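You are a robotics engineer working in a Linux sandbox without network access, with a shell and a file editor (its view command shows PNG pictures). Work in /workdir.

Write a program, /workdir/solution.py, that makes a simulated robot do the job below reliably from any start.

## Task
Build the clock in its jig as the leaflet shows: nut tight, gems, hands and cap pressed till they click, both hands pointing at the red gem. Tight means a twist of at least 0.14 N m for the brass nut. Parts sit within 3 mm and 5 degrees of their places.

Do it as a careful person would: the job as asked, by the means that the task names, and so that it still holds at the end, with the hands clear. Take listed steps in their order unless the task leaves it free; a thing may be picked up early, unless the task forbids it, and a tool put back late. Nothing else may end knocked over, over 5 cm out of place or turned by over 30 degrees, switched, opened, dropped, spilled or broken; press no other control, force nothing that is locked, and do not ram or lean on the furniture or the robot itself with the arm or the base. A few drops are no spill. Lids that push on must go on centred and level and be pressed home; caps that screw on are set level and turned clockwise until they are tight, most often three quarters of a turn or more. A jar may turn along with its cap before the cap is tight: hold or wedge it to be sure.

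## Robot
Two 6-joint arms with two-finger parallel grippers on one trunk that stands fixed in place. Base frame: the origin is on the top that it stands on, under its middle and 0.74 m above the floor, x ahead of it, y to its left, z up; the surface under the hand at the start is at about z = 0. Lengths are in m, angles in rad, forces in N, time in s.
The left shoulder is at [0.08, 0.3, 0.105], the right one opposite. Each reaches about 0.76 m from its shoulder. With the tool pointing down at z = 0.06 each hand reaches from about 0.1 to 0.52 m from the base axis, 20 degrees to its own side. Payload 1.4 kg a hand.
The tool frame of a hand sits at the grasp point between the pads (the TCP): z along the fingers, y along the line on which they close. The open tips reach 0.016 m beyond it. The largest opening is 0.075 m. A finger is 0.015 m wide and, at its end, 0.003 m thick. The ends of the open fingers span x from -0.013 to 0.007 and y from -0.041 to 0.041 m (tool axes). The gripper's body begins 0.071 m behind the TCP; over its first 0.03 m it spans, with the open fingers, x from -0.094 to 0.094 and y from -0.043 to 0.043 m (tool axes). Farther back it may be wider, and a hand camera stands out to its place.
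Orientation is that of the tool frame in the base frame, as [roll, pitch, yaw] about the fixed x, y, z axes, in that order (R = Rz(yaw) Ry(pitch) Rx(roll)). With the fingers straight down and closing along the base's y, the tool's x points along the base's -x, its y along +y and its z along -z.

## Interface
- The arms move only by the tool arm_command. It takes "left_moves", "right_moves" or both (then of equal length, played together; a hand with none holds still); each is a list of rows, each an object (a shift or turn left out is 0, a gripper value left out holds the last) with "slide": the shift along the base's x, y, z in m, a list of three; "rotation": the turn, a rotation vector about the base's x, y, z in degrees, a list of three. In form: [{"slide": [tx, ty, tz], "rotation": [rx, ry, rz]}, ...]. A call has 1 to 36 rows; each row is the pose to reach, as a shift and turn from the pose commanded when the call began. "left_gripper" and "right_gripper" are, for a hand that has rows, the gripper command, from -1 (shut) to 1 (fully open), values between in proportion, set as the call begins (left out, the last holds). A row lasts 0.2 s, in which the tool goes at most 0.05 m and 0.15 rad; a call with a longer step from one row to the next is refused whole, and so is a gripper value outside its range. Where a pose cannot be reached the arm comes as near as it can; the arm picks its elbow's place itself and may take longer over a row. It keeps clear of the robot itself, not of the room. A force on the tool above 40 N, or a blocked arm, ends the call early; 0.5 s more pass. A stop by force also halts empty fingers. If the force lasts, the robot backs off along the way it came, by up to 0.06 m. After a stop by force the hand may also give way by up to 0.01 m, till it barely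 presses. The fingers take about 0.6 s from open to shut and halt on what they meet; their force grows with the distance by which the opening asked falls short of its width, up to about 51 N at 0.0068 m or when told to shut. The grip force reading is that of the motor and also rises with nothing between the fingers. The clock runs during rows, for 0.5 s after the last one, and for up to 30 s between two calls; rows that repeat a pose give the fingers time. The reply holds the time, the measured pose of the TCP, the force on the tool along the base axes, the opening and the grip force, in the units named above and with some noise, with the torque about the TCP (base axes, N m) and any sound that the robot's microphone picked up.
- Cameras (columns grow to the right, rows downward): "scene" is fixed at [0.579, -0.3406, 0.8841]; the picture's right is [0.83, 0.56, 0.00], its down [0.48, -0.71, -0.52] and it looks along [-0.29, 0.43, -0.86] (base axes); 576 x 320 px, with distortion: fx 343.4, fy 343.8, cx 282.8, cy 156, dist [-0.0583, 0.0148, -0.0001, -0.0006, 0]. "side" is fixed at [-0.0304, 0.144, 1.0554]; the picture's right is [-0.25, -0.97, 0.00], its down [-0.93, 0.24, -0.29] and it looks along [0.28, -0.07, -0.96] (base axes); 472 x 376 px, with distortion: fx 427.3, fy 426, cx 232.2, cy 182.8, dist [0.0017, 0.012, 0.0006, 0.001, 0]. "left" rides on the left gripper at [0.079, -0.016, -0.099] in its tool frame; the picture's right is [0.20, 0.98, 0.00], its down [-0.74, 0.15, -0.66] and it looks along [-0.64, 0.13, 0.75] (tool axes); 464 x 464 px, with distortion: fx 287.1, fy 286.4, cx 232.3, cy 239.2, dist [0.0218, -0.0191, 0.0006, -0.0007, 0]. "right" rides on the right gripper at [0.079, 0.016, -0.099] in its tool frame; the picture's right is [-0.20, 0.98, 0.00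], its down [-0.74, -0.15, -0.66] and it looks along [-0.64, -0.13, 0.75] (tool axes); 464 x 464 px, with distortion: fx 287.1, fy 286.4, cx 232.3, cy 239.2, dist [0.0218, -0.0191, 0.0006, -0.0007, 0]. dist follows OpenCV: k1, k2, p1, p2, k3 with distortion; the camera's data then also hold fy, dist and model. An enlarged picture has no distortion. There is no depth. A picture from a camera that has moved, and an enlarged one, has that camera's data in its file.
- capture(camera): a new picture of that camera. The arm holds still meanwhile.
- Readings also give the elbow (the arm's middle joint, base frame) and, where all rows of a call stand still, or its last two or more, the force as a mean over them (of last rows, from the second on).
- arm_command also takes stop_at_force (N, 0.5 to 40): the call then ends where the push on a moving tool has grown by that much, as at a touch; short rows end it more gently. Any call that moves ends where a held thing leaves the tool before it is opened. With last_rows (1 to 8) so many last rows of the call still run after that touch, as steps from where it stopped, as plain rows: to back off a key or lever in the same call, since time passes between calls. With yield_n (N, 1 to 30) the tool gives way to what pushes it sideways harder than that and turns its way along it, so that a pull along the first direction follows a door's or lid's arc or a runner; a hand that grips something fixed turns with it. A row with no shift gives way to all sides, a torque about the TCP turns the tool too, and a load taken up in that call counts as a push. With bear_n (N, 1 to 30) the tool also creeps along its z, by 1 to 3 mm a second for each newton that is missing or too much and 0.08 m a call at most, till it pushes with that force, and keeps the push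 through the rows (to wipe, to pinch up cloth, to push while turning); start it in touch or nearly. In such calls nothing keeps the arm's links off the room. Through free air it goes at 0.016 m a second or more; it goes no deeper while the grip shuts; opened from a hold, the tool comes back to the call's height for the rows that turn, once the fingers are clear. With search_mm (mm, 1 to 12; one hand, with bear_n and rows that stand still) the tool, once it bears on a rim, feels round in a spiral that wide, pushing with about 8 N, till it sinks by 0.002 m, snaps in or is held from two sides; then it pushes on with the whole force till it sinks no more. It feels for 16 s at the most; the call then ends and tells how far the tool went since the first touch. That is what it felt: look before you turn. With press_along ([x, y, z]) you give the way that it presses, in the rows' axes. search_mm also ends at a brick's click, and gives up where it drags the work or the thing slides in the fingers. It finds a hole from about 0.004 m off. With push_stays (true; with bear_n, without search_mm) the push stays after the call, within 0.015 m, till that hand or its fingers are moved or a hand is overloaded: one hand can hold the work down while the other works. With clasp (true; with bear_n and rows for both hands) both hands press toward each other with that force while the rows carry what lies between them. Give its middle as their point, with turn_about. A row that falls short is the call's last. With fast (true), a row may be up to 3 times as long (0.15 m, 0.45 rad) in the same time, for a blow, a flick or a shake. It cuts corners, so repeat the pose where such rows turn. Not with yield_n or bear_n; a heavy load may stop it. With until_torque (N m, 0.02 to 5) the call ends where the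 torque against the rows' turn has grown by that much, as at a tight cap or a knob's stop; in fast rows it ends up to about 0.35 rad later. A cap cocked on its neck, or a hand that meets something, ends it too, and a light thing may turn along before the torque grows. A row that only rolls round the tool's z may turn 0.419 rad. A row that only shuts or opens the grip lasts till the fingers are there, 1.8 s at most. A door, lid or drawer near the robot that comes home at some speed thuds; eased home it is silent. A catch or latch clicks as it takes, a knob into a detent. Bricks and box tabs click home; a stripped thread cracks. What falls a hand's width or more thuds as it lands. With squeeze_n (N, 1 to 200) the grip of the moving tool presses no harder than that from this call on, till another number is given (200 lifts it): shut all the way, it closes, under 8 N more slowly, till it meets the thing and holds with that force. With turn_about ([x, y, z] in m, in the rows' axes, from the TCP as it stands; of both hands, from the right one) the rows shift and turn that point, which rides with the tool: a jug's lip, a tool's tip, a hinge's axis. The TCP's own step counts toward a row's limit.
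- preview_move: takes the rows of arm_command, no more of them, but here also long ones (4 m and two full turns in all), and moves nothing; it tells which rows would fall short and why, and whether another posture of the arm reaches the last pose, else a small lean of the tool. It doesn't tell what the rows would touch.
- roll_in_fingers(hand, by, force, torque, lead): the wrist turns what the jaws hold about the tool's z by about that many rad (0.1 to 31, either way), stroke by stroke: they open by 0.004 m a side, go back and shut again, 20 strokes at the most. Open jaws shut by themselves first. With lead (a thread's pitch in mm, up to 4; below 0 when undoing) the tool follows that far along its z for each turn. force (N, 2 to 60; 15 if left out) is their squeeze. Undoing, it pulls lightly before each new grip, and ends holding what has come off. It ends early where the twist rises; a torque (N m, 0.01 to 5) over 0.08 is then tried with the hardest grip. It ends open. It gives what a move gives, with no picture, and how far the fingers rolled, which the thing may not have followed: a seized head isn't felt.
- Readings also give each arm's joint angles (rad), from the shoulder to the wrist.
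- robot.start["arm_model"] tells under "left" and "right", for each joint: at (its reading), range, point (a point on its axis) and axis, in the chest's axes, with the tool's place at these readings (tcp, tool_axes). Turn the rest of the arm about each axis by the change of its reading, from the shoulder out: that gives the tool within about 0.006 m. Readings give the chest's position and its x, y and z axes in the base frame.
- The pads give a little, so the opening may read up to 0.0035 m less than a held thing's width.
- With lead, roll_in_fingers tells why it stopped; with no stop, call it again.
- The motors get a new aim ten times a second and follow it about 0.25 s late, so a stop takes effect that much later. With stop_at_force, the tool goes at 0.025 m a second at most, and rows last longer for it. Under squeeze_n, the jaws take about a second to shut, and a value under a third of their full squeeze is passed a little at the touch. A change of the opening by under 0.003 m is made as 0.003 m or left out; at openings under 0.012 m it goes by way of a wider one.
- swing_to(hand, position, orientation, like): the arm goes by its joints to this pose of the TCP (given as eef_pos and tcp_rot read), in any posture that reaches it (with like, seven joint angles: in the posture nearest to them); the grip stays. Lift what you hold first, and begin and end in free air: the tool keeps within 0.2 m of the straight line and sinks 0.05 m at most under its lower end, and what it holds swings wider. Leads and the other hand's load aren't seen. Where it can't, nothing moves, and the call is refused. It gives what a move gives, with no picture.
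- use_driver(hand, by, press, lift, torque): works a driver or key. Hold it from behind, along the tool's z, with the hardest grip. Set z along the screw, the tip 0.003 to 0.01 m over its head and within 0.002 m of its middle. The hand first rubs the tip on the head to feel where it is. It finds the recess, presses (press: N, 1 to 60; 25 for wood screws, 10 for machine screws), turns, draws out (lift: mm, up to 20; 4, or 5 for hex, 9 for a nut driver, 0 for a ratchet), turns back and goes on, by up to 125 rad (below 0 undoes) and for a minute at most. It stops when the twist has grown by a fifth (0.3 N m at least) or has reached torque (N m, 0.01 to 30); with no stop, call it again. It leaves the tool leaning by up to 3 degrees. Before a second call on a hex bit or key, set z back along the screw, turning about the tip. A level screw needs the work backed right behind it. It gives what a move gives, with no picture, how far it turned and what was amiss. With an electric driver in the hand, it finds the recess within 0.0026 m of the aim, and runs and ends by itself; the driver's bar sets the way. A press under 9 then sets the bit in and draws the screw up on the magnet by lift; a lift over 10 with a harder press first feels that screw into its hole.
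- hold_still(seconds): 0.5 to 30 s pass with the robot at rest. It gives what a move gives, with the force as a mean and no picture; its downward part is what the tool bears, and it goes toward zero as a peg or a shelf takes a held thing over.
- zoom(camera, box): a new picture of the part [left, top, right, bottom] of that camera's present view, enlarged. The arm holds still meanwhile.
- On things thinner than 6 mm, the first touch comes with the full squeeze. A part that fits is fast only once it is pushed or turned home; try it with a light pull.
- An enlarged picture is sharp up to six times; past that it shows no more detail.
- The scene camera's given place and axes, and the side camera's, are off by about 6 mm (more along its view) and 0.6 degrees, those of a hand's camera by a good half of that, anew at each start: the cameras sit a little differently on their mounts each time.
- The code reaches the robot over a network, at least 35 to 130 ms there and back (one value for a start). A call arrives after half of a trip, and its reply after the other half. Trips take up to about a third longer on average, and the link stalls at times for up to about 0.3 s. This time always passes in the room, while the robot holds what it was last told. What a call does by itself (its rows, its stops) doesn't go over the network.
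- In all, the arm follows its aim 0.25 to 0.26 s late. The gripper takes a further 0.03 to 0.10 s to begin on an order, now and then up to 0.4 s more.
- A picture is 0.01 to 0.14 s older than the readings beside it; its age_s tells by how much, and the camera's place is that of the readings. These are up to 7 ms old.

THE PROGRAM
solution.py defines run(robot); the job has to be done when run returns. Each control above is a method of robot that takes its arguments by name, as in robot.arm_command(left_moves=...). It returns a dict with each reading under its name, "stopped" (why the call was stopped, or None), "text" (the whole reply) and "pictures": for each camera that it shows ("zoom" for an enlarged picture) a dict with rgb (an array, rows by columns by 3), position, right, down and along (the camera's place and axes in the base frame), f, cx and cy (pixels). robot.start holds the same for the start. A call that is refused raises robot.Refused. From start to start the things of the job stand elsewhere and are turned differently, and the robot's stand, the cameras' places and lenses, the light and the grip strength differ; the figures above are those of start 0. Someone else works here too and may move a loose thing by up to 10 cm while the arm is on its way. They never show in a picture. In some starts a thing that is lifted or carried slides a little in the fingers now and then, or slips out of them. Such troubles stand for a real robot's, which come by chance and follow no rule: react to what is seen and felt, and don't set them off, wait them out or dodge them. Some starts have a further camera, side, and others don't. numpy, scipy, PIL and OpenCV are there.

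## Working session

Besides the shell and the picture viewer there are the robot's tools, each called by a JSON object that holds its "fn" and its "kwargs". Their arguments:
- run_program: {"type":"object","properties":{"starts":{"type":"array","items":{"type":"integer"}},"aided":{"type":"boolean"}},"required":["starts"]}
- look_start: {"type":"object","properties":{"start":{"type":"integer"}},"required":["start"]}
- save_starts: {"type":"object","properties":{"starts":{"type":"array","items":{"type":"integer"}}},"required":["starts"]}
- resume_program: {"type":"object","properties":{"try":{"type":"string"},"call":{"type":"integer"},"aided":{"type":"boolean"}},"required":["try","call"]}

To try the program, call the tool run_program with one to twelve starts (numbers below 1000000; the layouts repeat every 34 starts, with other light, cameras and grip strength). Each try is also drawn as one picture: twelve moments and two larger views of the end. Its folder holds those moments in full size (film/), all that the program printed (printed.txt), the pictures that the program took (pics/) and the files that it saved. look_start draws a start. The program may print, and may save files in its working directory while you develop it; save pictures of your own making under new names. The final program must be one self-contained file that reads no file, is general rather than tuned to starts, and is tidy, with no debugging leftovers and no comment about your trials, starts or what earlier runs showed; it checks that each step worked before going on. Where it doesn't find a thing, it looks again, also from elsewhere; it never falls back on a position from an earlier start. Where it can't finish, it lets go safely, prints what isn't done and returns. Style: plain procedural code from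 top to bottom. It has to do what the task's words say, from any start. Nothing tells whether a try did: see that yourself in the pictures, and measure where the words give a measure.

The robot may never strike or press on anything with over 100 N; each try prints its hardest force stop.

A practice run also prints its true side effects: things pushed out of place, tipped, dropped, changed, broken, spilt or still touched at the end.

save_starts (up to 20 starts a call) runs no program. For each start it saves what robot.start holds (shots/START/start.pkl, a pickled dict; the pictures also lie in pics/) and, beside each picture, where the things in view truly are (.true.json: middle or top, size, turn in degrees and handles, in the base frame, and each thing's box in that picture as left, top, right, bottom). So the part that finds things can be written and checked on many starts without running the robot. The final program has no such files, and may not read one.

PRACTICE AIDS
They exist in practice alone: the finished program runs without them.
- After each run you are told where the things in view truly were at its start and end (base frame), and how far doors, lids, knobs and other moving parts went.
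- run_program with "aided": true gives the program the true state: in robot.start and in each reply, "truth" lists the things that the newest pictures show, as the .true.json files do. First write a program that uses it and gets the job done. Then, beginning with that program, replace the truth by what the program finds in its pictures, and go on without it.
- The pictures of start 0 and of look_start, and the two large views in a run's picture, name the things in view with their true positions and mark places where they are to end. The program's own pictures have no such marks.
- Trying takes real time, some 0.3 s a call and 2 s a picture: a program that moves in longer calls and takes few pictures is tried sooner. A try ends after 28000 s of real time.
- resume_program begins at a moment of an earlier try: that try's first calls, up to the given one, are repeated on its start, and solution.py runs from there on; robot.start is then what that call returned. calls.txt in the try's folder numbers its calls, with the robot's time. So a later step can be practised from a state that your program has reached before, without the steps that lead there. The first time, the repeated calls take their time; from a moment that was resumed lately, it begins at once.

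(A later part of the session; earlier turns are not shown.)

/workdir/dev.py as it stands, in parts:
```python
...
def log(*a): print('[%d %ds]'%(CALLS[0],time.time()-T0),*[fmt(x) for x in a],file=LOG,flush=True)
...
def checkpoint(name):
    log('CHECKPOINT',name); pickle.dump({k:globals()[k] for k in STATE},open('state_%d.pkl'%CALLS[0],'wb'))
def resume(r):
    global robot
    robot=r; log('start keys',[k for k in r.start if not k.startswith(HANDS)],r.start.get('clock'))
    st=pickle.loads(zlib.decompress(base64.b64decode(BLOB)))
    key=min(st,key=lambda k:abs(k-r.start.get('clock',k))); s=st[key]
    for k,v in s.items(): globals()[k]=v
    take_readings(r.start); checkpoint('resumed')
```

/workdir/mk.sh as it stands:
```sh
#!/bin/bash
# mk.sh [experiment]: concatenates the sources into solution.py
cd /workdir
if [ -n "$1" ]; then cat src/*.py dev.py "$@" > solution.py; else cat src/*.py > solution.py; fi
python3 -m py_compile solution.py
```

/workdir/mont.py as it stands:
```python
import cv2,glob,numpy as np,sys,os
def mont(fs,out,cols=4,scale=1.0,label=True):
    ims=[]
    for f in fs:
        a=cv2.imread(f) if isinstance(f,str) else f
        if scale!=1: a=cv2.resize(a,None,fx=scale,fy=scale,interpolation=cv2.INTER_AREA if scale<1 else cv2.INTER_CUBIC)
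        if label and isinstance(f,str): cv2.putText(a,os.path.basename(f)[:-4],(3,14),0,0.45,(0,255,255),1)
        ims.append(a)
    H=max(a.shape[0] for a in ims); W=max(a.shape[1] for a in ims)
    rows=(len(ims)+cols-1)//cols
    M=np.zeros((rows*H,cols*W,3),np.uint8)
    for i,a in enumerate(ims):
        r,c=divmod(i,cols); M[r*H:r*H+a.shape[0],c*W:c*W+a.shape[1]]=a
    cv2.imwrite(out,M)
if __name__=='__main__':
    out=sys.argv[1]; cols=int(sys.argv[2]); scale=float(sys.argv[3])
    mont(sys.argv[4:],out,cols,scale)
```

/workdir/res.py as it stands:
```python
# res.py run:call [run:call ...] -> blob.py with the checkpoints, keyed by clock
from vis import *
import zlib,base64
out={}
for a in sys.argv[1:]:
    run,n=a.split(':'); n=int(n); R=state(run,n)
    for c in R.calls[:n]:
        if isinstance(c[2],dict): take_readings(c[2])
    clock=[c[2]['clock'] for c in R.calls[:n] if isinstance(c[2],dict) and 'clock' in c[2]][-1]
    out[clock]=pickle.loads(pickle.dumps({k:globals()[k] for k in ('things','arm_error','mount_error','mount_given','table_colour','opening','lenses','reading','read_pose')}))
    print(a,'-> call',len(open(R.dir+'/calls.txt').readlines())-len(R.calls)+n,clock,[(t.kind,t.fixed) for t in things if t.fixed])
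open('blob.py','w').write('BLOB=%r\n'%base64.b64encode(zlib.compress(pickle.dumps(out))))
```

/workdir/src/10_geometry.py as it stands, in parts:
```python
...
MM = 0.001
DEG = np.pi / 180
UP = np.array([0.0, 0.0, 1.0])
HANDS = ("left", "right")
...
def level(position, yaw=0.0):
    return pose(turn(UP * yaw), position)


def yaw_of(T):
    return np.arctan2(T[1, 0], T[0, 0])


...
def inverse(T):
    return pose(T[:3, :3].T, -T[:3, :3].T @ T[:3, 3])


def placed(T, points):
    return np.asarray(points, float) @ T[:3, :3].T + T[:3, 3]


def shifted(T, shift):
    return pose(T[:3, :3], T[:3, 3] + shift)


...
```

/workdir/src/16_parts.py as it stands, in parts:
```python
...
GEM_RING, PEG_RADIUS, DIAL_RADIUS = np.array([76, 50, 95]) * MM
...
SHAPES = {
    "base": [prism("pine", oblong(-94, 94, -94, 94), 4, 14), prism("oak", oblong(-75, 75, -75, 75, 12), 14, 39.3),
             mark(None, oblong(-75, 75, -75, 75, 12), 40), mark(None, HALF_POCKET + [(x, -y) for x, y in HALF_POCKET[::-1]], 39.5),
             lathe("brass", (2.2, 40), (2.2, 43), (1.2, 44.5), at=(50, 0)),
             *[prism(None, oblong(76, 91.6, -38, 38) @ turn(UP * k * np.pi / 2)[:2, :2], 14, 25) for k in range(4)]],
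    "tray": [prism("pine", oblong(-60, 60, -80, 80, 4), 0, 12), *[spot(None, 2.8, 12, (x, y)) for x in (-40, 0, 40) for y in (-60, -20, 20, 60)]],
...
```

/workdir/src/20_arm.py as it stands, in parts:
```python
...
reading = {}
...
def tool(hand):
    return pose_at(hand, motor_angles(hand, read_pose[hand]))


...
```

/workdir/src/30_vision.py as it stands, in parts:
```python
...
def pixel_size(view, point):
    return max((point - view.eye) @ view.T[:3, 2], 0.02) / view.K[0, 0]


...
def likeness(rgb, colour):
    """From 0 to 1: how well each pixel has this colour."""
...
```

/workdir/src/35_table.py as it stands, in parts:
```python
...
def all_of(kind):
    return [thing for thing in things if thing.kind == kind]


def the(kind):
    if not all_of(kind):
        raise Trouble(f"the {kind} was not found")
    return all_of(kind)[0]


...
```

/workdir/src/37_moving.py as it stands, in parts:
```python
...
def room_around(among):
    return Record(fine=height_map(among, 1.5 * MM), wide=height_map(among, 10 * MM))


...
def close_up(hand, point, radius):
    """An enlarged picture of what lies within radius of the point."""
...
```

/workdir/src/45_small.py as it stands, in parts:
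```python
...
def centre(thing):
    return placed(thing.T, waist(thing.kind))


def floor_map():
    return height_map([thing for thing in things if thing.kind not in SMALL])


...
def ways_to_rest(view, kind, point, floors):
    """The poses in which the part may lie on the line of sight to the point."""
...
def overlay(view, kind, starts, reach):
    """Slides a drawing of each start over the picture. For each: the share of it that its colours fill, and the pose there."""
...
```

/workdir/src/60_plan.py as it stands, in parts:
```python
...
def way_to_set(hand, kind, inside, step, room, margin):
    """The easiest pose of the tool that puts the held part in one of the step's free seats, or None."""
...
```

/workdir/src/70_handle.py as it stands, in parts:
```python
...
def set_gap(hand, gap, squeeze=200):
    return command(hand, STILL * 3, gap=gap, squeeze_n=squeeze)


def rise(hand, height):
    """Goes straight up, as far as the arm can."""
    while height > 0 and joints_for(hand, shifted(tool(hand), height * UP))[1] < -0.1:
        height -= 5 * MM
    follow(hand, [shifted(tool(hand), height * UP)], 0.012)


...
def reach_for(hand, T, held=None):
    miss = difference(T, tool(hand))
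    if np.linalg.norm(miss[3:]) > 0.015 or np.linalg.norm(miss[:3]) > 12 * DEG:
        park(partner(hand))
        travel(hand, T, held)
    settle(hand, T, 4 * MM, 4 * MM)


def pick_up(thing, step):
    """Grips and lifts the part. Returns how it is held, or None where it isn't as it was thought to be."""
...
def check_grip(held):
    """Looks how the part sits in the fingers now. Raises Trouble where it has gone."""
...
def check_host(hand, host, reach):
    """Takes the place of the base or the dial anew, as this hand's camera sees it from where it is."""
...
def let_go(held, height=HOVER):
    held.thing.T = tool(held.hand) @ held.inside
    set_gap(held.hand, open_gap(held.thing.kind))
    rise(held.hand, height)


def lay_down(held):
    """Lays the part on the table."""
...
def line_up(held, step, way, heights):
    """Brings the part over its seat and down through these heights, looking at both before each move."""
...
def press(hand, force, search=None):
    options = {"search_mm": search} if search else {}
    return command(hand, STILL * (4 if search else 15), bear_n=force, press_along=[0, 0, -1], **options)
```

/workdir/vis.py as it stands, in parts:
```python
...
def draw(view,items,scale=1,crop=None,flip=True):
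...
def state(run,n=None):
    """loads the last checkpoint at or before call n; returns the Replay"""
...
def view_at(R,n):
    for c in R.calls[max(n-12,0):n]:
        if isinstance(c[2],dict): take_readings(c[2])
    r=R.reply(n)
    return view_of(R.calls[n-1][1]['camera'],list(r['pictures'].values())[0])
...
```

```bash
cd /workdir; for r in 010 011 016 018 019 020 022 024; do echo "#### $r"; sed -n '/^def run/,$p' runs/${r}_start0/solution.py; done; cat vis.py m1.py
```

```text
#### 010
def run(r):
    global robot
    robot=r; reading.update({k:v for k,v in r.start.items() if k.startswith(HANDS)})
    views=survey(); log([(t.kind,where(t.T)) for t in things]); 
    search(['movement'],the('base').T[:3,3]+[-.17,.1,0],views); checkpoint('survey')
    step=Record(host=the('base'),seats=[level(POCKET_FLOOR*UP)],entry=0.02)
    held=pick_up(the('movement'),step); check_grip(held)
    room=room_around([t for t in things if t is not held.thing])
    way=way_to_set(held.hand,'movement',held.inside,step,room,0.01)
    reach_for(held.hand,shifted(way.T,0.03*UP),held)
    seat=line_up(held,step,way,[0.023,0.0215])
    r=press(held.hand,6,2); log(r['text'][:1500]); log(height_over(seat,held)/MM); check_grip(held); check_host(held.hand,step.host,3*MM)
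    let_go(held,0.045); held.thing.fixed=True; take(held.hand); checkpoint('movement')
    step=Record(host=the('base'),seats=[level((POCKET_FLOOR+.016)*UP)],entry=0.039)
    held=pick_up(the('rubber washer'),step); check_grip(held)
    room=room_around([t for t in things if t is not held.thing and not t.fixed])
    way=way_to_set(held.hand,'rubber washer',held.inside,step,room,0.01)
    reach_for(held.hand,shifted(way.T,0.048*UP),held)
    seat=line_up(held,step,way,[0.022,0.020])
    settle(held.hand,seat@pose(None,UP*5*MM)@inverse(held.inside),1*MM,2); log(height_over(seat,held)/MM); check_grip(held)
    let_go(held,0.045); held.thing.fixed=True; take(held.hand); checkpoint('rubber')
#### 011
def run(r):
    resume(r)
    base,dial=the('base'),the('dial')
    step=Record(host=base,seats=[level((POCKET_FLOOR+.016)*UP)],entry=0.039)
    held=pick_up(the('rubber washer'),step); check_grip(held)
    room=room_around([t for t in things if t is not held.thing and not t.fixed])
    way=way_to_set(held.hand,'rubber washer',held.inside,step,room,0.01)
    reach_for(held.hand,shifted(way.T,0.048*UP),held)
    seat=line_up(held,step,way,[0.042,0.022])
    settle(held.hand,seat@pose(None,UP*8*MM)@inverse(held.inside),1*MM,2); log(height_over(seat,held)/MM); check_grip(held)
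    let_go(held,0.045); held.thing.fixed=True; take(held.hand); checkpoint('rubber')
    seat=base.T@level(BASE_TOP*UP)
    slant,pick,put=plan_dial(dial,seat); log('dial plan',slant/DEG,np.array(pick)/DEG,np.array(put)/DEG)
    park('left')
    T=viewpoint('right',seat[:3,3],room_around(things+[Record(kind='dial',T=shifted(seat,0.1*UP))]),0.33); log('observer',T)
    travel('right',T)
    shown=watch(base,base.T,[2*DEG]*3+[.01]*3,0.008); fix=base.T@inverse(shown)
    hand='left'; set_gap(hand,RIM_GAP)
    outside=lambda: dial.T@rim_grasp(pick[0],slant,pick[1],RIM_CLEAR)
    travel(hand,shifted(outside(),0.05*UP)); check_host(hand,dial,6*MM)
    follow(hand,[outside()],0.012); settle(hand,outside(),1.5*MM,2); check_host(hand,dial,4*MM)
    G=dial.T@rim_grasp(pick[0],slant,pick[1]); settle(hand,G,1*MM,3); log('at grasp',dm(difference(G,tool(hand)))); take(hand)
    set_gap(hand,0,12); log('gap',gap_of(hand)/MM,dm(difference(G,tool(hand)))); take(hand)
    follow(hand,[shifted(G,0.07*UP)],0.008); log('gap',gap_of(hand)/MM); set_gap(hand,0); log('gap',gap_of(hand)/MM); take(hand)
    held=Record(hand=hand,thing=dial,inside=inverse(rim_grasp(pick[0],slant,0)))
    note('pedestal',flat_at(dial.T,0))
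    goal=seat@rim_grasp(put[0],slant,put[1])@held.inside
    R=goal[:3,:3]; log('goal',goal)
    travel(hand,pose(R,seat[:3,3]+0.055*UP)@inverse(held.inside),held); take(hand)
    for h in (0.045,0.042,0.028,0.018,0.010):
        dial.T=fix@watch(dial,inverse(fix)@tool(hand)@held.inside,[4*DEG]*3+[.01]*3,0.012)
        new=inverse(tool(hand))@dial.T; log('inside change',dm(difference(new,held.inside)),'off',placed(inverse(seat),dial.T[:3,3])/MM); held.inside=new
        T=pose(goal[:3,:3]@(rim_grasp(pick[0],slant,0))[:3,:3],(0,0,0)); T[:3,3]=seat[:3,3]+h*UP-T[:3,:3]@held.inside[:3,3]
        settle(hand,T,0.7*MM,3); log('settled',dm(difference(T,tool(hand))),joints_for(hand,T)[1],reading['left_contact_force'])
    dial.T=fix@watch(dial,inverse(fix)@tool(hand)@held.inside,[4*DEG]*3+[.01]*3,0.012); take(hand)
    set_gap(hand,0.010)
    low=shifted(seat@rim_grasp(put[0],slant,put[1]),4*MM*UP); follow(hand,[low],0.005); log('low',dm(difference(low,tool(hand))),reading['left_contact_force']); take(hand)
    dial.T=fix@watch(dial,inverse(fix)@flat_at(dial.T,0.042),[4*DEG]*3+[.01]*3,0.012)
    out=shifted(seat@rim_grasp(put[0],slant,put[1],RIM_CLEAR),4*MM*UP); follow(hand,[out,shifted(out,0.06*UP)],0.008)
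    dial.T=fix@watch(dial,inverse(fix)@flat_at(dial.T,0.042),[4*DEG]*3+[.01]*3,0.012); log(inverse(seat)@dial.T); checkpoint('dial')
#### 016
def run(r):
    resume(r)
    base,dial=the('base'),the('dial'); seat=base.T@level(BASE_TOP*UP); hand='left'
    def see():
        view=close_up('right',seat[:3,3],0.135)
        starts=[flat_at(dial.T,0.042)@level((0,0,0),a*DEG) for a in range(-15,15,3)]
        T=match(view,SHAPES['dial'],starts,grid([0.006,0.006,0],0.002),0.002)[0][1]
        T=fit([view],SHAPES['dial'],T,[4*DEG]*3+[.01]*3,4*MM).T
        T12=twelve_o_clock(view,T); 
        f=fit([view],SHAPES['dial'],T if T12 is None else T12,[4*DEG]*3+[.01]*3,2*MM); dial.T=f.T
        b=fit([view],SHAPES['base'],base.T,[1*DEG]*3+[.005]*3,4*MM)
        log('dial on seat',inverse(seat)@dial.T,f.quality,T12 is not None,'base',b.quality,dm(difference(b.T,base.T)))
    see(); set_gap(hand,0)
    at=lambda a,z,rad: seat@level((0,0,0),a)@pose(hand_turn(-np.pi/2),[rad,0,z+0.016])
    for k in range(4):
        need=-yaw_of(inverse(seat)@dial.T)
        if dial.T[2,3]<0.042: break
        a0=90*DEG-need/2
        if k==0: travel(hand,at(a0,0.03,0.110))
        settle(hand,at(a0,-0.004,0.110),1.5*MM); take(hand)
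        follow(hand,[at(a0,-0.004,0.094)],0.004); log('pressed',inverse(seat)@tool(hand),reading['left_contact_force']); see()
        follow(hand,[at(a0+x,-0.004,0.094) for x in np.linspace(0,need,12)[1:]]); log('turned',inverse(seat)@tool(hand),reading['left_contact_force']); 
        see(); take(hand)
        follow(hand,[at(a0+need,-0.004,0.110)],0.004); see()
    rise(hand,0.04); see(); take(hand); checkpoint('turned')
#### 018
def run(r):
    resume(r)
    base,dial=the('base'),the('dial'); dial.T=flat_at(dial.T,BASE_TOP); dial.fixed=True
    step=Record(host=dial,seats=[level(0.004*UP)],entry=0.031)
    held=pick_up(the('steel washer'),step); check_grip(held)
    room=room_around([t for t in things if t is not held.thing and (not t.fixed or t is dial)])
    way=way_to_set(held.hand,'steel washer',held.inside,step,room,0.01)
    reach_for(held.hand,shifted(way.T,0.040*UP),held)
    seat=line_up(held,step,way,[0.034,0.016])
    settle(held.hand,seat@pose(None,UP*4*MM)@inverse(held.inside),1*MM); log(height_over(seat,held)/MM); check_grip(held)
    let_go(held,0.04); held.thing.fixed=True; close_up(held.hand,seat[:3,3],0.03); checkpoint('steel')
    step=Record(host=dial,seats=[level(0.006*UP)],entry=0.029)
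    held=pick_up(the('nut'),step); check_grip(held)
    way=way_to_set(held.hand,'nut',held.inside,step,room,0.01)
    reach_for(held.hand,shifted(way.T,0.038*UP),held)
    seat=line_up(held,step,way,[0.032,0.018,0.010]); checkpoint('nut over')
    r=press(held.hand,3); log(r['text'][-400:],height_over(seat,held)/MM); check_grip(held); checkpoint('nut on')
#### 019
def run(r):
    resume(r)
    base,dial=the('base'),the('dial')
    step=Record(host=dial,seats=[level(0.006*UP)],entry=0.029)
    held=pick_up(the('nut'),step); check_grip(held)
    room=room_around([t for t in things if t is not held.thing and (not t.fixed or t is dial)])
    way=way_to_set(held.hand,'nut',held.inside,step,room,0.01)
    reach_for(held.hand,shifted(way.T,0.038*UP),held)
    seat=line_up(held,step,way,[0.032]); checkpoint('nut over')
    follow(held.hand,[seat@pose(None,UP*0.012)@inverse(held.inside)],0.004); log(placed(inverse(seat),(tool(held.hand)@held.inside)[:3,3])/MM)
    r=press(held.hand,3); log(placed(inverse(seat),(tool(held.hand)@held.inside)[:3,3])/MM); check_grip(held)
    let_go(held,0.04); nut=held.thing; nut.fixed=True; checkpoint('nut on')
    hand='left'; set_gap(hand,0.031)
    over=lambda z: pose(hand_turn(bearing_of(hand,nut.T[:3,3])),nut.T[:3,3]+(0.016+z)*UP)
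    reach_for(hand,over(0.035)); check_host(hand,dial,4*MM)
    v=close_up(hand,centre(nut),0.025)
    starts=[dial.T@level(z*MM*UP) for z in (6,8,10,12,14)]
    f=max((fit_small(v,'nut',T,[1*DEG]*3+[0.7*MM,0.7*MM,4*MM],1.5*MM) for T in starts),key=lambda f:f.quality); log('nut',inverse(dial.T)@f.T,f.quality); nut.T=f.T
    settle(hand,over(0.012),1*MM); settle(hand,over(0.0025)); checkpoint('at nut')
    for k in range(2):
        r=call('roll_in_fingers',hand=hand,by=6.3,force=15,torque=0.2,lead=1.0); log(r['text'][-700:]); log(inverse(dial.T)@tool(hand))
        v=close_up(hand,centre(nut),0.025)
        f=max((fit_small(v,'nut',T,[1*DEG]*3+[0.7*MM,0.7*MM,4*MM],1.5*MM) for T in starts),key=lambda f:f.quality); log('nut',inverse(dial.T)@f.T,f.quality); nut.T=f.T
    checkpoint('rolled')
#### 020
def run(r):
    resume(r)
    base,dial,nut=the('base'),the('dial'),the('nut'); hand='left'
    starts=[dial.T@level(z*MM*UP) for z in (6,8,10,12,14)]
    def see():
        v=close_up(hand,centre(nut),0.025)
        f=max((fit_small(v,'nut',T,[1*DEG]*3+[0.5*MM,0.5*MM,4*MM],1.5*MM) for T in starts),key=lambda f:f.quality); log('nut',inverse(dial.T)@f.T,f.quality); nut.T=f.T
    axis=placed(dial.T,[0,0,0.0085+0.016])
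    over=lambda a: pose(hand_turn(bearing_of(hand,axis)+a),axis)
    way=[over(a*DEG) for a in range(105,-106,-7)]
    log([round(joints_for(hand,T)[1],2) for T in way])
    set_gap(hand,0.036); follow(hand,way[15::-1])
    for k in range(9):
        settle(hand,way[0],1.5*MM); log('start',inverse(dial.T)@tool(hand))
        set_gap(hand,0,20)
        r=follow(hand,way[1:],until_torque=0.1); log('end',inverse(dial.T)@tool(hand),reading['left_contact_force'],reading['left_wrist_torque'],r['clock'],gap_of(hand)/MM)
        if r['stopped']: break
        set_gap(hand,0.036); 
        if k%3==2: see()
        follow(hand,way[::-3],fast=True)
    checkpoint('run down'); see()
#### 022
def run(r):
    resume(r)
    base,dial,nut=the('base'),the('dial'),the('nut'); hand='left'
    axis=placed(dial.T,[0,0,0.0085+0.016])
    over=lambda a: pose(hand_turn(bearing_of(hand,axis)+a*DEG),axis)
    set_gap(hand,0.036); follow(hand,[over(a) for a in range(-80,81,20)],fast=True); settle(hand,over(80),1.5*MM)
    set_gap(hand,0); follow(hand,[over(a) for a in range(75,-20,-5)],until_torque=0.25); log(inverse(over(80))@tool(hand))
    set_gap(hand,0.036); rise(hand,0.04); nut.T=dial.T@level(0.006*UP); checkpoint('tight')
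    for kind,seats,entry in (('red gem',[level([GEM_RING,0,0.004])],0.004),('hour hand',[level(0.014*UP)],0.0205),('minute hand',[level(0.022*UP)],0.0125),('cap',[level(0.030*UP)],0.0045)):
        step=Record(host=dial,seats=seats,entry=entry)
        for k in range(3):
            held=pick_up(the(kind),step); check_grip(held)
            if held.direct: break
            lay_down(held)
        room=room_around([t for t in things if t is not held.thing and (not t.fixed or t is dial)])
        way=way_to_set(held.hand,kind,held.inside,step,room,0.01)
        reach_for(held.hand,shifted(way.T,(entry+0.010)*UP),held)
        seat=line_up(held,step,way,[entry+0.003]); checkpoint(kind+' over'); check_host(held.hand,dial,2*MM); check_grip(held)
        r=press(held.hand,25,3); log(placed(inverse(seat),(tool(held.hand)@held.inside)[:3,3])/MM,reading[held.hand+'_contact_force']); check_grip(held)
        let_go(held,0.03); held.thing.fixed=True; close_up(held.hand,seat[:3,3],0.03); checkpoint(kind+' on')
#### 024
def run(r):
    resume(r)
    base,dial,nut=the('base'),the('dial'),the('nut'); hand='left'
    for kind,seats,entry in (('red gem',[level([GEM_RING,0,0.004])],0.004),('hour hand',[level(0.014*UP)],0.0205),('minute hand',[level(0.022*UP)],0.0125),('cap',[level(0.030*UP)],0.0045)):
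        step=Record(host=dial,seats=seats,entry=entry)
        for k in range(3):
            held=pick_up(the(kind),step); check_grip(held)
            if held.direct: break
            lay_down(held)
        room=room_around([t for t in things if t is not held.thing and (not t.fixed or t is dial)])
        way=way_to_set(held.hand,kind,held.inside,step,room,0.01)
        reach_for(held.hand,shifted(way.T,(entry+0.010)*UP),held)
        seat=line_up(held,step,way,[entry+0.003]); checkpoint(kind+' over'); check_host(held.hand,dial,2*MM); check_grip(held)
        r=press(held.hand,25,3); log(placed(inverse(seat),(tool(held.hand)@held.inside)[:3,3])/MM,reading[held.hand+'_contact_force']); check_grip(held)
        let_go(held,0.03); held.thing.fixed=True; close_up(held.hand,seat[:3,3],0.03); checkpoint(kind+' on')
# offline helpers: from vis import *
import glob,pickle,sys,time
exec(''.join(open(f).read() for f in sorted(glob.glob('/workdir/src/*.py'))))
from mont import mont
np.set_printoptions(precision=2,suppress=True,linewidth=170)
def begin(start):
    take_readings(start)
    for h in HANDS:
        if h in start['pictures']:
            mount_given[h]=inverse(read_pose[h])@camera_pose(start['pictures'][h]); f=view_of(h,start['pictures'][h]); lenses[h]=Record(K=f.K,dist=f.dist,size=np.array(f.rgb.shape[1::-1]))
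def draw(view,items,scale=1,crop=None,flip=True):
    im=cv2.resize(view.raw[:,:,::-1].astype(np.uint8),None,fx=scale,fy=scale,interpolation=cv2.INTER_CUBIC); allp=[]
    for shape,T in items:
        P,N,C=outline_of(view,shape,T,600); P=P[in_sight(view,P)]
        uv=(project(view,P)+.5)*scale-.5; allp.append(uv)
        for u in uv: cv2.circle(im,tuple(np.round(u*16).astype(int)),8,(0,255,0),-1,cv2.LINE_AA,4)
    if crop and allp and len(np.concatenate(allp)):
        a=np.concatenate(allp); c=(a.min(0)+a.max(0))/2; r=int(np.ptp(a,axis=0).max()/2*1.25+8)
        im=cv2.resize(cv2.getRectSubPix(im,(2*r,2*r),tuple(map(float,c))),(crop,crop),interpolation=cv2.INTER_AREA)
    return im[::-1,::-1].copy() if flip else im
def text(im,s):
    cv2.putText(im,str(s),(3,13),0,.45,(0,0,0),3); cv2.putText(im,str(s),(3,13),0,.45,(0,255,255),1); return im
from replay import Replay
def state(run,n=None):
    """loads the last checkpoint at or before call n; returns the Replay"""
    R=Replay(run); begin(R.start); fs=sorted((int(f.split('_')[-1][:-4]),f) for f in glob.glob(R.dir+'/state_*.pkl'))
    fs=[f for k,f in fs if n is None or k<=n]
    if fs:
        for k,v in pickle.load(open(fs[-1],'rb')).items():
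            g=globals().get(k,{})
            if isinstance(g,list): g[:]=v
            else: g.update(v)
    return R
def view_at(R,n):
    for c in R.calls[max(n-12,0):n]:
        if isinstance(c[2],dict): take_readings(c[2])
    r=R.reply(n)
    return view_of(R.calls[n-1][1]['camera'],list(r['pictures'].values())[0])
def pictures_of(R): return [i+1 for i in sorted(R.pic)]
import json
def truth_list(s): return list({(t['name'],tuple(t['centre'])):t for f in glob.glob(f'/workdir/shots/{int(s)%34}/pics/*.true.json') for t in json.load(open(f))['things']}.values())
def truth(s): return {t['name']:t for t in truth_list(s)}
# m1.py run "[calls]" [size] [cols]: raw pictures
from vis import *
R=state(sys.argv[1]); ims=[]; sz=int(sys.argv[3]) if len(sys.argv)>3 else 320
for n in eval(sys.argv[2],{'P':pictures_of(R)}):
    v=view_at(R,n); ims.append(text(cv2.resize(draw(v,[]),(sz,sz),interpolation=cv2.INTER_AREA),f'{n} {v.camera[0]}'))
mont(ims,'v/a.png',int(sys.argv[4]) if len(sys.argv)>4 else 5)
```

```bash
cd /workdir; cat > exp.py <<'EOF'
def run(r):
    resume(r)
    base,dial,nut=the('base'),the('dial'),the('nut'); hand='left'
    gem=lambda h: level([GEM_RING*np.cos(-h*30*DEG),GEM_RING*np.sin(-h*30*DEG),0.004])
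    for kind,seats,entry in (('red gem',[gem(0)],0.004),('blue gem',[gem(3),gem(6),gem(9)],0.004),('hour hand',[level(0.014*UP)],0.0205),('minute hand',[level(0.022*UP)],0.0125),('cap',[level(0.030*UP)],0.0045)):
      try:
        step=Record(host=dial,seats=seats,entry=entry)
        for k in range(3):
            held=pick_up([t for t in all_of(kind) if not t.fixed][0],step); check_grip(held)
            if held.direct: break
            lay_down(held)
        room=room_around([t for t in things if t is not held.thing and (not t.fixed or t is dial)])
        way=way_to_set(held.hand,kind,held.inside,step,room,0.01)
        reach_for(held.hand,shifted(way.T,(entry+0.010)*UP),held)
        seat=line_up(held,step,way,[entry+0.003]); checkpoint(kind+' over'); check_host(held.hand,dial,2*MM); check_grip(held)
        log('before',placed(inverse(seat),(tool(held.hand)@held.inside)[:3,3])/MM)
        r=press(held.hand,25,3); log(r['text'][-500:]); log(placed(inverse(seat),(tool(held.hand)@held.inside)[:3,3])/MM,reading[held.hand+'_contact_force']); check_grip(held)
        let_go(held,0.03); held.thing.fixed=True; close_up(held.hand,seat[:3,3],0.03); checkpoint(kind+' on')
      except Exception as e:
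        log('FAILED',kind,traceback.format_exc()[-400:])
        for h in HANDS:
            set_gap(h,0.04); rise(h,0.03)
EOF
python3 res.py 022_start0:7; ./mk.sh blob.py exp.py
```

```text
022_start0:7 -> call 307 643.5 [('dial', True), ('rubber washer', True), ('nut', True), ('steel washer', True), ('movement', True)]
```

{"fn": "resume_program", "kwargs": {"try": "022_start0", "call": 307}}

```text
start 0: the program ran to its end; ended at 876 s after 122 calls; force stops 0; side effects: none; picture: runs/026_start0/film.png
truly, at the start (base frame, m): clock movement middle [0.172, 0.071, 0.027], turned -88.0 degrees; rubber washer middle [0.422, -0.035, 0.02], turned -90.0 degrees; clock dial middle [0.325, 0.429, 0.032], turned -76.0 degrees; steel washer middle [0.422, -0.085, 0.019], turned -90.0 degrees; brass nut middle [0.422, -0.135, 0.022], turned -90.0 degrees; hour hand middle [0.482, -0.048, 0.022], turned 180.0 degrees; minute hand middle [0.482, -0.158, 0.022], turned -180.0 degrees; centre cap middle [0.407, -0.207, 0.014], turned -137.0 degrees; green gem middle [0.292, -0.085, 0.017], turned -90.0 degrees; pink gem middle [0.332, -0.125, 0.017], turned -90.0 degrees; blue gem middle [0.171, -0.041, 0.008], turned 39.0 degrees; green gem middle [0.365, -0.231, 0.008], turned 16.0 degrees; pink gem middle [0.319, -0.276, 0.008], turned -114.0 degrees; blue gem middle [0.332, -0.085, 0.017], turned -90.0 degrees; green gem middle [0.252, -0.125, 0.017], turned -90.0 degrees; pink gem middle [0.292, -0.045, 0.017], turned -90.0 degrees
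truly, at the end (base frame, m): clock movement middle [0.332, 0.131, 0.047], turned -90.0 degrees; clock dial middle [0.338, 0.13, 0.042], turned -90.0 degrees; steel washer middle [0.338, 0.13, 0.045], turned -72.0 degrees; brass nut middle [0.338, 0.131, 0.05], turned -72.0 degrees; hour hand middle [0.485, -0.047, 0.022], turned 179.0 degrees; minute hand middle [0.139, 0.002, 0.003], turned -166.0 degrees; centre cap middle [0.338, 0.131, 0.076], turned 12.0 degrees; green gem middle [0.292, -0.085, 0.017], turned -90.0 degrees; pink gem middle [0.332, -0.125, 0.017], turned -90.0 degrees; blue gem middle [0.171, -0.041, 0.008], turned 39.0 degrees; green gem middle [0.365, -0.231, 0.008], turned 16.0 degrees; pink gem middle [0.319, -0.276, 0.008], turned -114.0 degrees; blue gem middle [0.332, -0.085, 0.017], turned -90.0 degrees; green gem middle [0.252, -0.125, 0.017], turned -90.0 degrees; pink gem middle [0.292, -0.045, 0.017], turned -90.0 degrees; blue gem middle [0.338, 0.054, 0.05], turned -43.0 degrees
```

```bash
cd /workdir; cut -c1-420 runs/026_start0/log.txt
```

```text
[0 0s] start keys ['stopped', 'text', 'clock', 'chest position', 'chest axes', 'pictures', 'arm_model'] 643.5
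[0 0s] CHECKPOINT resumed
[0 1s] plan red gem (259.7 -221.4 3.6 y-2.7 t0.1) right (256.4 -224.8 22.4 y-134.9 t150.1) lean 30.0 direct True 1.5
[5 14s] inspect red gem (262.0 -219.6 4.3 y131.7 t2.7) q 0.71 s 0.8 moved [2.1, 1.7, 0.7]
[5 14s] plan red gem (262.0 -219.6 4.3 y131.7 t2.7) right (256.5 -219.9 22.9 y175.1 t148.0) lean 30.0 direct True 1.56
[7 20s] inspect red gem (263.6 -220.2 4.1 y12.9 t1.6) q 0.69 s 0.84 moved [1.6, -0.5, -0.1]
[9 22s] at grasp r[0.3, -0.2, 0.1] s[0.8, -0.0, 0.4]
[10 24s] gap 14.5 51.5 r[0.2, -0.1, 0.7] s[-0.2, 1.3, 0.4]
[12 26s] in hand red gem q 0.66 s 0.56 r[0.1, -0.4, 0.1] s[0.1, 0.0, -0.3] [2.4, 0.0, 15.0]
[15 35s] host dial q 0.57 r[0.5, 0.1, 0.4] s[-0.0, -0.0, 0.5]
[16 35s] in hand red gem q 0.59 s 0.53 r[-0.0, 0.4, 0.2] s[0.1, -0.0, -0.1] [2.4, -0.0, 14.9]
[16 35s] off [-2.2, 0.2, 11.9] r[-1.0, 0.2, 0.0] s[-0.9
[22 50s] settled [-0.8, -0.3, 7.4]
[22 50s] CHECKPOINT red gem over
[23 51s] host dial q 0.57 r[-0.0, -0.1, -0.2] s[1.5, -0.4, 0.9]
[24 51s] in hand red gem q 0.6 s 0.54 r[0.7, 0.6, -0.1] s[-0.0, -0.0, -0.0] [2.3, -0.0, 14.9]
[24 51s] before [-0.9, -0.7, 7.1]
[25 106s]   > arm_command {'bear_n': 25, 'press_along': [0, 0, -1], 'search_mm': 3} {'the right tool went since the first touch': [0.0006, 0.0006, -0.0003]}
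[25 106s] : [-2.8, -1.6, 6.4]
right_mean force: [-1.07, -1.19, 8.51]
right_wrist_torque: [-0.02, 0.01, -0.03]
right_finger_gap: 0.0145
right_grasp_force: 50.8
right_joint angles: [0.883, 0.745, 0.0, 1.091, 0.689, 1.536, -0.021]
right_elbow: [0.1861, -0.1461, 0.2991]
right joints allow a turn about the tool's z of: [2.094, -2.094]
the right tool went since the first touch: [0.0006, 0.0006, -0.0003]
chest position: [0.0001, -0.0, 0.1049]
chest axes: [[1.0, 0.0, 0.0001], [0.0, 1.0, 0.0], [-0.0001, 0.0, 1.0]]
[25 106s] [-1.5, -0.4, 2.1] [-2.8, -1.6, 6.4]
[26 107s] in hand red gem q 0.57 s 0.48 r[0.4, 0.4, 0.0] s[-0.0, -0.0, 0.0] [2.3, 0.0, 14.9]
[29 118s] CHECKPOINT red gem on
[29 118s] plan blue gem (358.1 -100.2 3.1 y-1.0 t0.3) right (357.3 -100.8 21.7 y-147.5 t169.8) lean 10.0 direct True 0.28
[32 122s] inspect blue gem (356.4 -99.0 4.0 y1.2 t0.4) q 0.67 s 0.76 moved [-1.6, 1.2, 0.9]
[34 125s] at grasp r[0.3, -0.0, 0.0] s[-0.3, -0.4, -0.6]
[35 126s] gap 14.4 50.7 r[0.2, -0.1, 0.1] s[-0.9, 0.2, -0.6]
[37 128s] in hand blue gem q 0.67 s 0.62 r[0.2, 0.1, 0.2] s[-1.0, 0.1, 2.0] [1.2, 0.1, 17.1]
[40 134s] host dial q 0.53 r[-0.2, 0.2, -0.1] s[-1.9, -0.9, -0.8]
[41 135s] in hand blue gem q 0.67 s 0.67 r[-0.4, 1.7, -0.0] s[-0.7, -0.0, 1.8] [0.4, 0.1, 18.9]
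[41 135s] off [4.3, 0.3, 11.8] r[-1.2, 0.9, 0.0] s[4.0,
[43 137s] settled [-0.5, 0.5, 10.7]
[44 138s] host dial q 0.52 r[-0.0, -0.3, 0.0] s[-0.3, 0.6, 1.3]
[45 138s] in hand blue gem q 0.65 s 0.63 r[-0.1, 0.1, -0.2] s[-0.4, -0.1, 0.5] [-0.0, 0.0, 19.5]
[45 138s] off [0.2, -0.5, 8.6] r[-0.1, 0.6, 0.0] s[0.3,
[47 141s] settled [0.2, 0.2, 7.4]
[47 141s] CHECKPOINT blue gem over
[48 142s] host dial q 0.52 r[-0.1, 0.0, -0.3] s[2.0, -1.3, -0.7]
[49 142s] in hand blue gem q 0.62 s 0.53 r[-0.1, -0.1, -0.1] s[-0.1, -0.0, 0.2] [-0.1, -0.0, 19.6]
[49 142s] before [0.3, -0.1, 7.0]
[50 202s]   > arm_command {'bear_n': 25, 'press_along': [0, 0, -1], 'search_mm': 3} {'the right tool went since the first touch': [0.0, 0.0004, 0.0]}
[50 202s] tact_force: [-3.0, -4.3, 10.0]
right_mean force: [-1.08, -0.98, 8.59]
right_wrist_torque: [-0.06, -0.01, 0.0]
right_finger_gap: 0.0144
right_grasp_force: 51.5
right_joint angles: [0.927, 0.651, 0.0, 1.161, 1.075, 1.597, 0.089]
right_elbow: [0.1681, -0.1559, 0.315]
right joints allow a turn about the tool's z of: [1.92, -2.094]
the right tool went since the first touch: [0.0, 0.0004, 0.0]
chest position: [0.0001, -0.0, 0.1049]
chest axes: [[1.0, 0.0, 0.0001], [0.0, 1.0, 0.0], [-0.0001, 0.0, 1.0]]
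[50 202s] [-0.6, 0.5, -1.4] [-3.0, -4.3, 10.0]
[51 203s] in hand blue gem q 0.59 s 0.53 r[-0.2, -0.3, 0.1] s[-0.2, 0.1, 0.0] [-0.4, 0.0, 19.7]
[54 206s] CHECKPOINT blue gem on
[54 206s] plan hour hand (469.3 -27.3 17.2 y-90.8 t0.2) left (468.6 -24.2 35.6 y104.3 t154.9) lean 25.0 direct True 1.33
[60 219s] inspect failed hour hand None
[60 219s] FAILED hour hand t call last):
  File "solution.py", line 1501, in run
    held=pick_up([t for t in all_of(kind) if not t.fixed][0],step); check_grip(held)
                                                                    ~~~~~~~~~~^^^^^^
  File "solution.py", line 1334, in check_grip
    hand, kind = held.hand, held.thing.kind
                 ^^^^^^^^^
AttributeError: 'NoneType' object has no attribute 'hand'

[64 224s] plan minute hand (470.1 -126.4 17.3 y-89.0 t0.2) right (470.0 -126.3 34.5 y-74.0 t179.8) lean 0.0 direct False 1.17
[70 239s] inspect minute hand (473.0 -130.6 17.7 y-89.9 t0.3) q 0.69 s 0.62 moved [2.9, -4.2, 0.4]
[70 240s] plan minute hand (473.0 -130.6 17.7 y-89.9 t0.3) right (473.0 -130.4 34.9 y-74.9 t179.7) lean 0.0 direct False 1.01
[72 241s] inspect minute hand (473.5 -131.3 17.7 y-89.9 t0.5) q 0.72 s 0.53 moved [0.5, -0.7, 0.0]
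[74 244s] at grasp r[0.3, -0.2, 0.2] s[-1.1, 0.6, -0.4]
[75 246s] gap 12.2 50.7 r[0.3, -0.3, 0.2] s[-1.3, 0.6, 0.0]
[77 250s] in hand minute hand q 0.69 s 0.48 r[-0.3, -0.2, 3.0] s[-2.6, 0.2, 2.4] [-3.3, 0.2, 16.0]
[77 250s] lay (122.1 27.4 20.1 y-55.3 t180.0) (120.0 30.0 0.1 y-73.1 t0.6)
[79 257s] in hand minute hand q 0.6 s 0.03 r[0.1, -0.4, 2.2] s[-0.4, -0.2, 0.9] [-3.6, 0.0, 16.9]
[84 262s] inspect failed minute hand None
[84 262s] FAILED minute hand Traceback (most recent call last):
  File "solution.py", line 1501, in run
    held=pick_up([t for t in all_of(kind) if not t.fixed][0],step); check_grip(held)
                 ~~~~~~~~~~~~~~~~~~~~~~~~~~~~~~~~~~~~~~~~^^^
IndexError: list index out of range

[88 266s] plan cap (395.6 -205.1 7.6 y-1.2 t0.1) right (392.6 -206.2 26.1 y-159.6 t154.9) lean 25.0 direct True 1.03
[91 272s] inspect cap (399.3 -204.7 8.0 y-0.6 t1.8) q 0.67 s 0.66 moved [3.6, 0.3, 0.3]
[91 272s] plan cap (399.3 -204.7 8.0 y-0.6 t1.8) right (395.8 -203.8 26.4 y157.8 t153.7) lean 25.0 direct True 1.07
[94 276s] inspect cap (400.0 -204.1 7.8 y-6.5 t1.2) q 0.81 s 0.82 moved [0.8, 0.8, -0.2]
[94 276s] plan cap (400.0 -204.1 7.8 y-6.5 t1.2) right (399.1 -200.7 26.2 y101.4 t153.9) lean 25.0 direct True 1.26
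[96 280s] inspect cap (400.4 -202.1 7.8 y-7.5 t1.8) q 0.62 s 0.65 moved [0.4, 2.1, -0.0]
[99 283s] at grasp r[0.2, -0.3, 0.2] s[0.5, -0.1, 0.8]
[100 285s] gap 11.8 50.8 r[0.1, -0.0, 0.2] s[-0.3, 0.7, 0.7]
[102 287s] in hand cap q 0.55 s 0.25 r[0.4, 0.7, -0.2] s[-1.0, 0.1, 2.1] [1.8, 0.1, 15.9]
[105 298s] host dial q 0.53 r[0.2, 0.2, 0.4] s[-0.6, 2.8, -1.6]
[106 298s] in hand cap q 0.58 s 0.32 r[0.4, 0.0, -0.2] s[-0.4, -0.1, 0.6] [1.4, 0.1, 16.5]
[106 298s] off [-1.9, 2.6, 16.3] r[-0.7, -0.5, -0.0] s[-0
[111 304s] settled [0.8, 0.3, 16.2]
[112 305s] host dial q 0.54 r[0.0, -0.2, -0.3] s[1.5, -0.9, 1.8]
[113 305s] in hand cap q 0.58 s 0.32 r[0.3, -0.2, -0.2] s[-0.2, -0.1, 0.2] [1.2, 0.0, 16.7]
[113 305s] off [1.8, 0.2, 14.0] r[0.1, -0.3, -0.0] s[-1.
[115 308s] settled [-0.9, -0.2, 7.6]
[115 308s] CHECKPOINT cap over
[116 308s] host dial q 0.54 r[-0.0, 0.1, 0.0] s[0.3, -0.3, -0.8]
[117 309s] in hand cap q 0.54 s 0.27 r[-0.1, -0.2, 0.1] s[-0.1, 0.0, 0.1] [1.1, 0.0, 16.8]
[117 309s] before [-1.4, -0.2, 7.1]
[118 319s]   > arm_command {'bear_n': 25, 'press_along': [0, 0, -1], 'search_mm': 3} {'stopped': 'stopped in row 4 (right hand): it sank and bears again, or is held from two sides; the commanded pose is now the measured one', 'the right tool went since the first touch': [0.0002, 0.0019, -0.0048], 'heard': 'snap', 'stopped in row 4 (right hand)': 'it sank and bears again, or is held from two sides; the commanded pose 
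[118 319s] ht_grasp_force: 51.5
right_joint angles: [0.99, 0.646, 0.0, 1.124, 0.846, 1.504, -0.058]
right_elbow: [0.158, -0.1501, 0.3159]
right joints allow a turn about the tool's z of: [2.094, -1.92]
the right tool went since the first touch: [0.0002, 0.0019, -0.0048]
chest position: [0.0001, -0.0, 0.1049]
chest axes: [[1.0, 0.0, 0.0], [0.0, 1.0, 0.0], [0.0, 0.0, 1.0]]
heard: snap
stopped in row 4 (right hand): it sank and bears again, or is held from two sides; the commanded pose is now the measured one
[118 319s] [1.1, -1.4, -1.5] [-3.4, -4.1, 0.0]
[119 320s] in hand cap q 0.53 s 0.33 r[-0.4, 0.3, 0.1] s[-0.1, 0.0, 0.1] [1.0, 0.0, 17.0]
[122 325s] CHECKPOINT cap on
```

```bash
cd /workdir; python3 m1.py 026_start0 "[12,24,26,29,37,41,49,51,54,60,70,77,79,84,102,117,119,122]" 260 6
```

```text
(no output)
```

View /workdir/v/a.png

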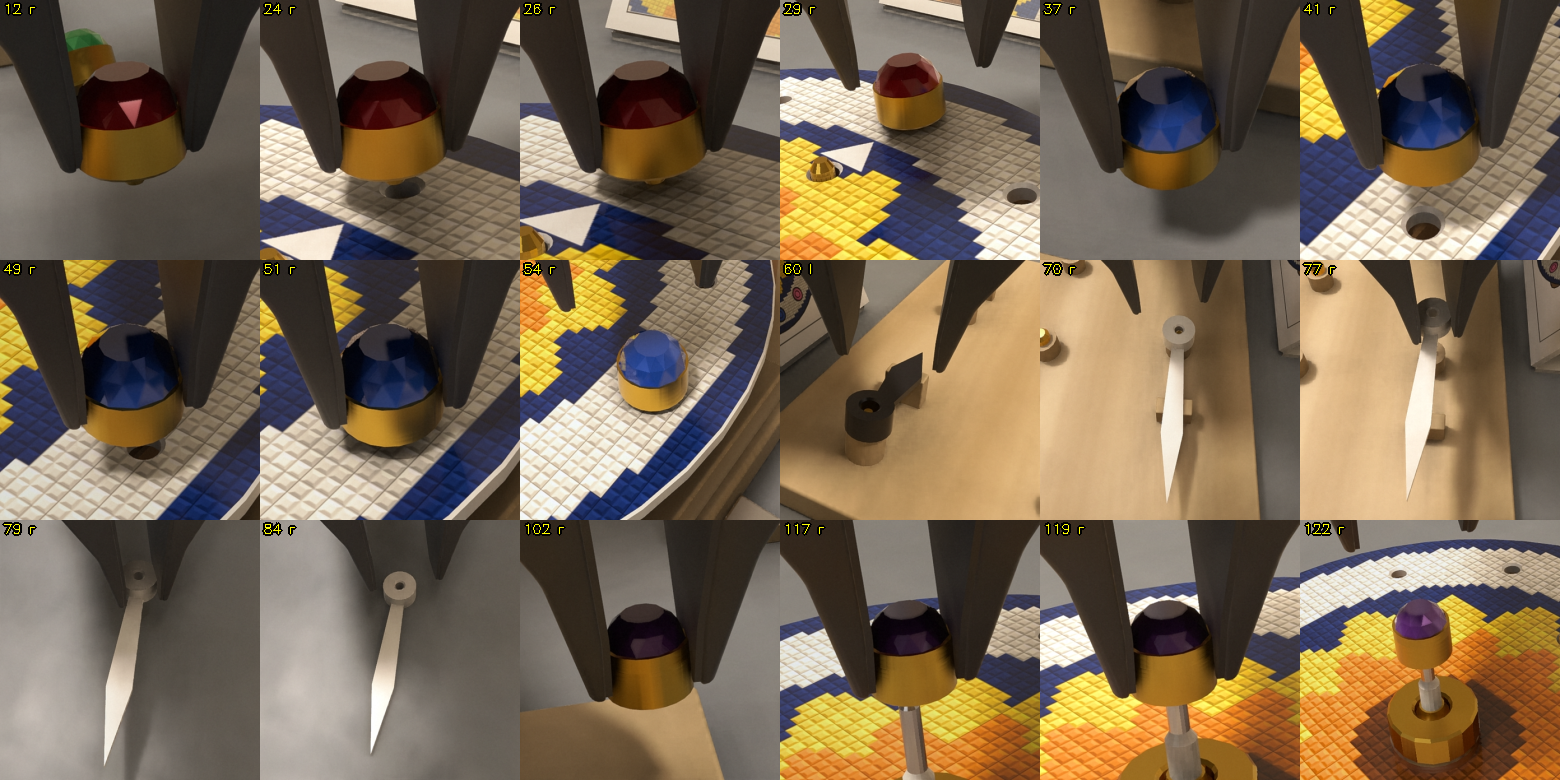

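```bash
cd /workdir; cat > k1.py <<'EOF'
from vis import *
R=state('026_start0',56); 
v=view_at(R,60); t=the('hour hand'); print(t.T[:3,3]/MM, pixel_size(v,t.T[:3,3])/MM)
floors=floor_map()
st=ways_to_rest(v,'hour hand',centre(t),floors)
for reach in (0.013,0.025):
    rk=overlay(v,'hour hand',st,reach); print([(round(s,2),(T[:3,3]/MM).round(1).tolist(),round(yaw_of(T)/DEG)) for s,T in rk[:3]])
ims=[draw(v,[(SHAPES['hour hand'],t.T),(SHAPES['board'],the('board').T)])]
ims.append(cv2.cvtColor((likeness(v.rgb,'black')*255).astype(np.uint8)[::-1,::-1],cv2.COLOR_GRAY2BGR))
print(v.rgb.shape)
v=view_at(R,84)
ims.append(draw(v,[]))
ims.append(cv2.cvtColor((likeness(v.rgb,'white')*255).astype(np.uint8)[::-1,::-1],cv2.COLOR_GRAY2BGR))
mont([cv2.resize(i,(400,400)) for i in ims],'v/a.png',4)
print([(t.kind,(t.T[:3,3]/MM).round(0).tolist()) for t in things])
EOF
python3 k1.py
```

```text
[469.34 -27.28  17.18] 0.16236542711915716
[(np.float64(0.02), [473.5, -27.2, 23.6], -104), (np.float64(0.01), [473.5, -27.2, 23.6], -112), (np.float64(-0.05), [471.9, -25.0, 17.7], -88)]
[(np.float64(0.19), [488.8, -26.6, 35.7], 80), (np.float64(0.17), [485.9, -28.0, 35.9], 72), (np.float64(0.12), [495.1, -19.2, 26.0], -96)]
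(464, 464, 3)
[('base', [323.0, 134.0, -0.0]), ('tray', [282.0, -104.0, 0.0]), ('dial', [326.0, 131.0, 41.0]), ('board', [444.0, -117.0, 0.0]), ('blue gem', [324.0, 57.0, 43.0]), ('pink gem', [311.0, -273.0, 3.0]), ('pink gem', [241.0, -83.0, 11.0]), ('rubber washer', [323.0, 133.0, 43.0]), ('pink gem', [281.0, -44.0, 11.0]), ('nut', [324.0, 133.0, 45.0]), ('green gem', [242.0, -124.0, 12.0]), ('green gem', [282.0, -83.0, 11.0]), ('pink gem', [322.0, -123.0, 11.0]), ('steel washer', [324.0, 129.0, 47.0]), ('green gem', [352.0, -229.0, 3.0]), ('blue gem', [321.0, -83.0, 12.0]), ('red gem', [401.0, 132.0, 45.0]), ('cap', [396.0, -205.0, 8.0]), ('minute hand', [470.0, -126.0, 17.0]), ('blue gem', [156.0, -42.0, 4.0]), ('movement', [327.0, 125.0, 14.0]), ('green gem', [447.0, 41.0, 3.0]), ('hour hand', [469.0, -27.0, 17.0]), ('pedestal', [310.0, 434.0, 0.0])]
```

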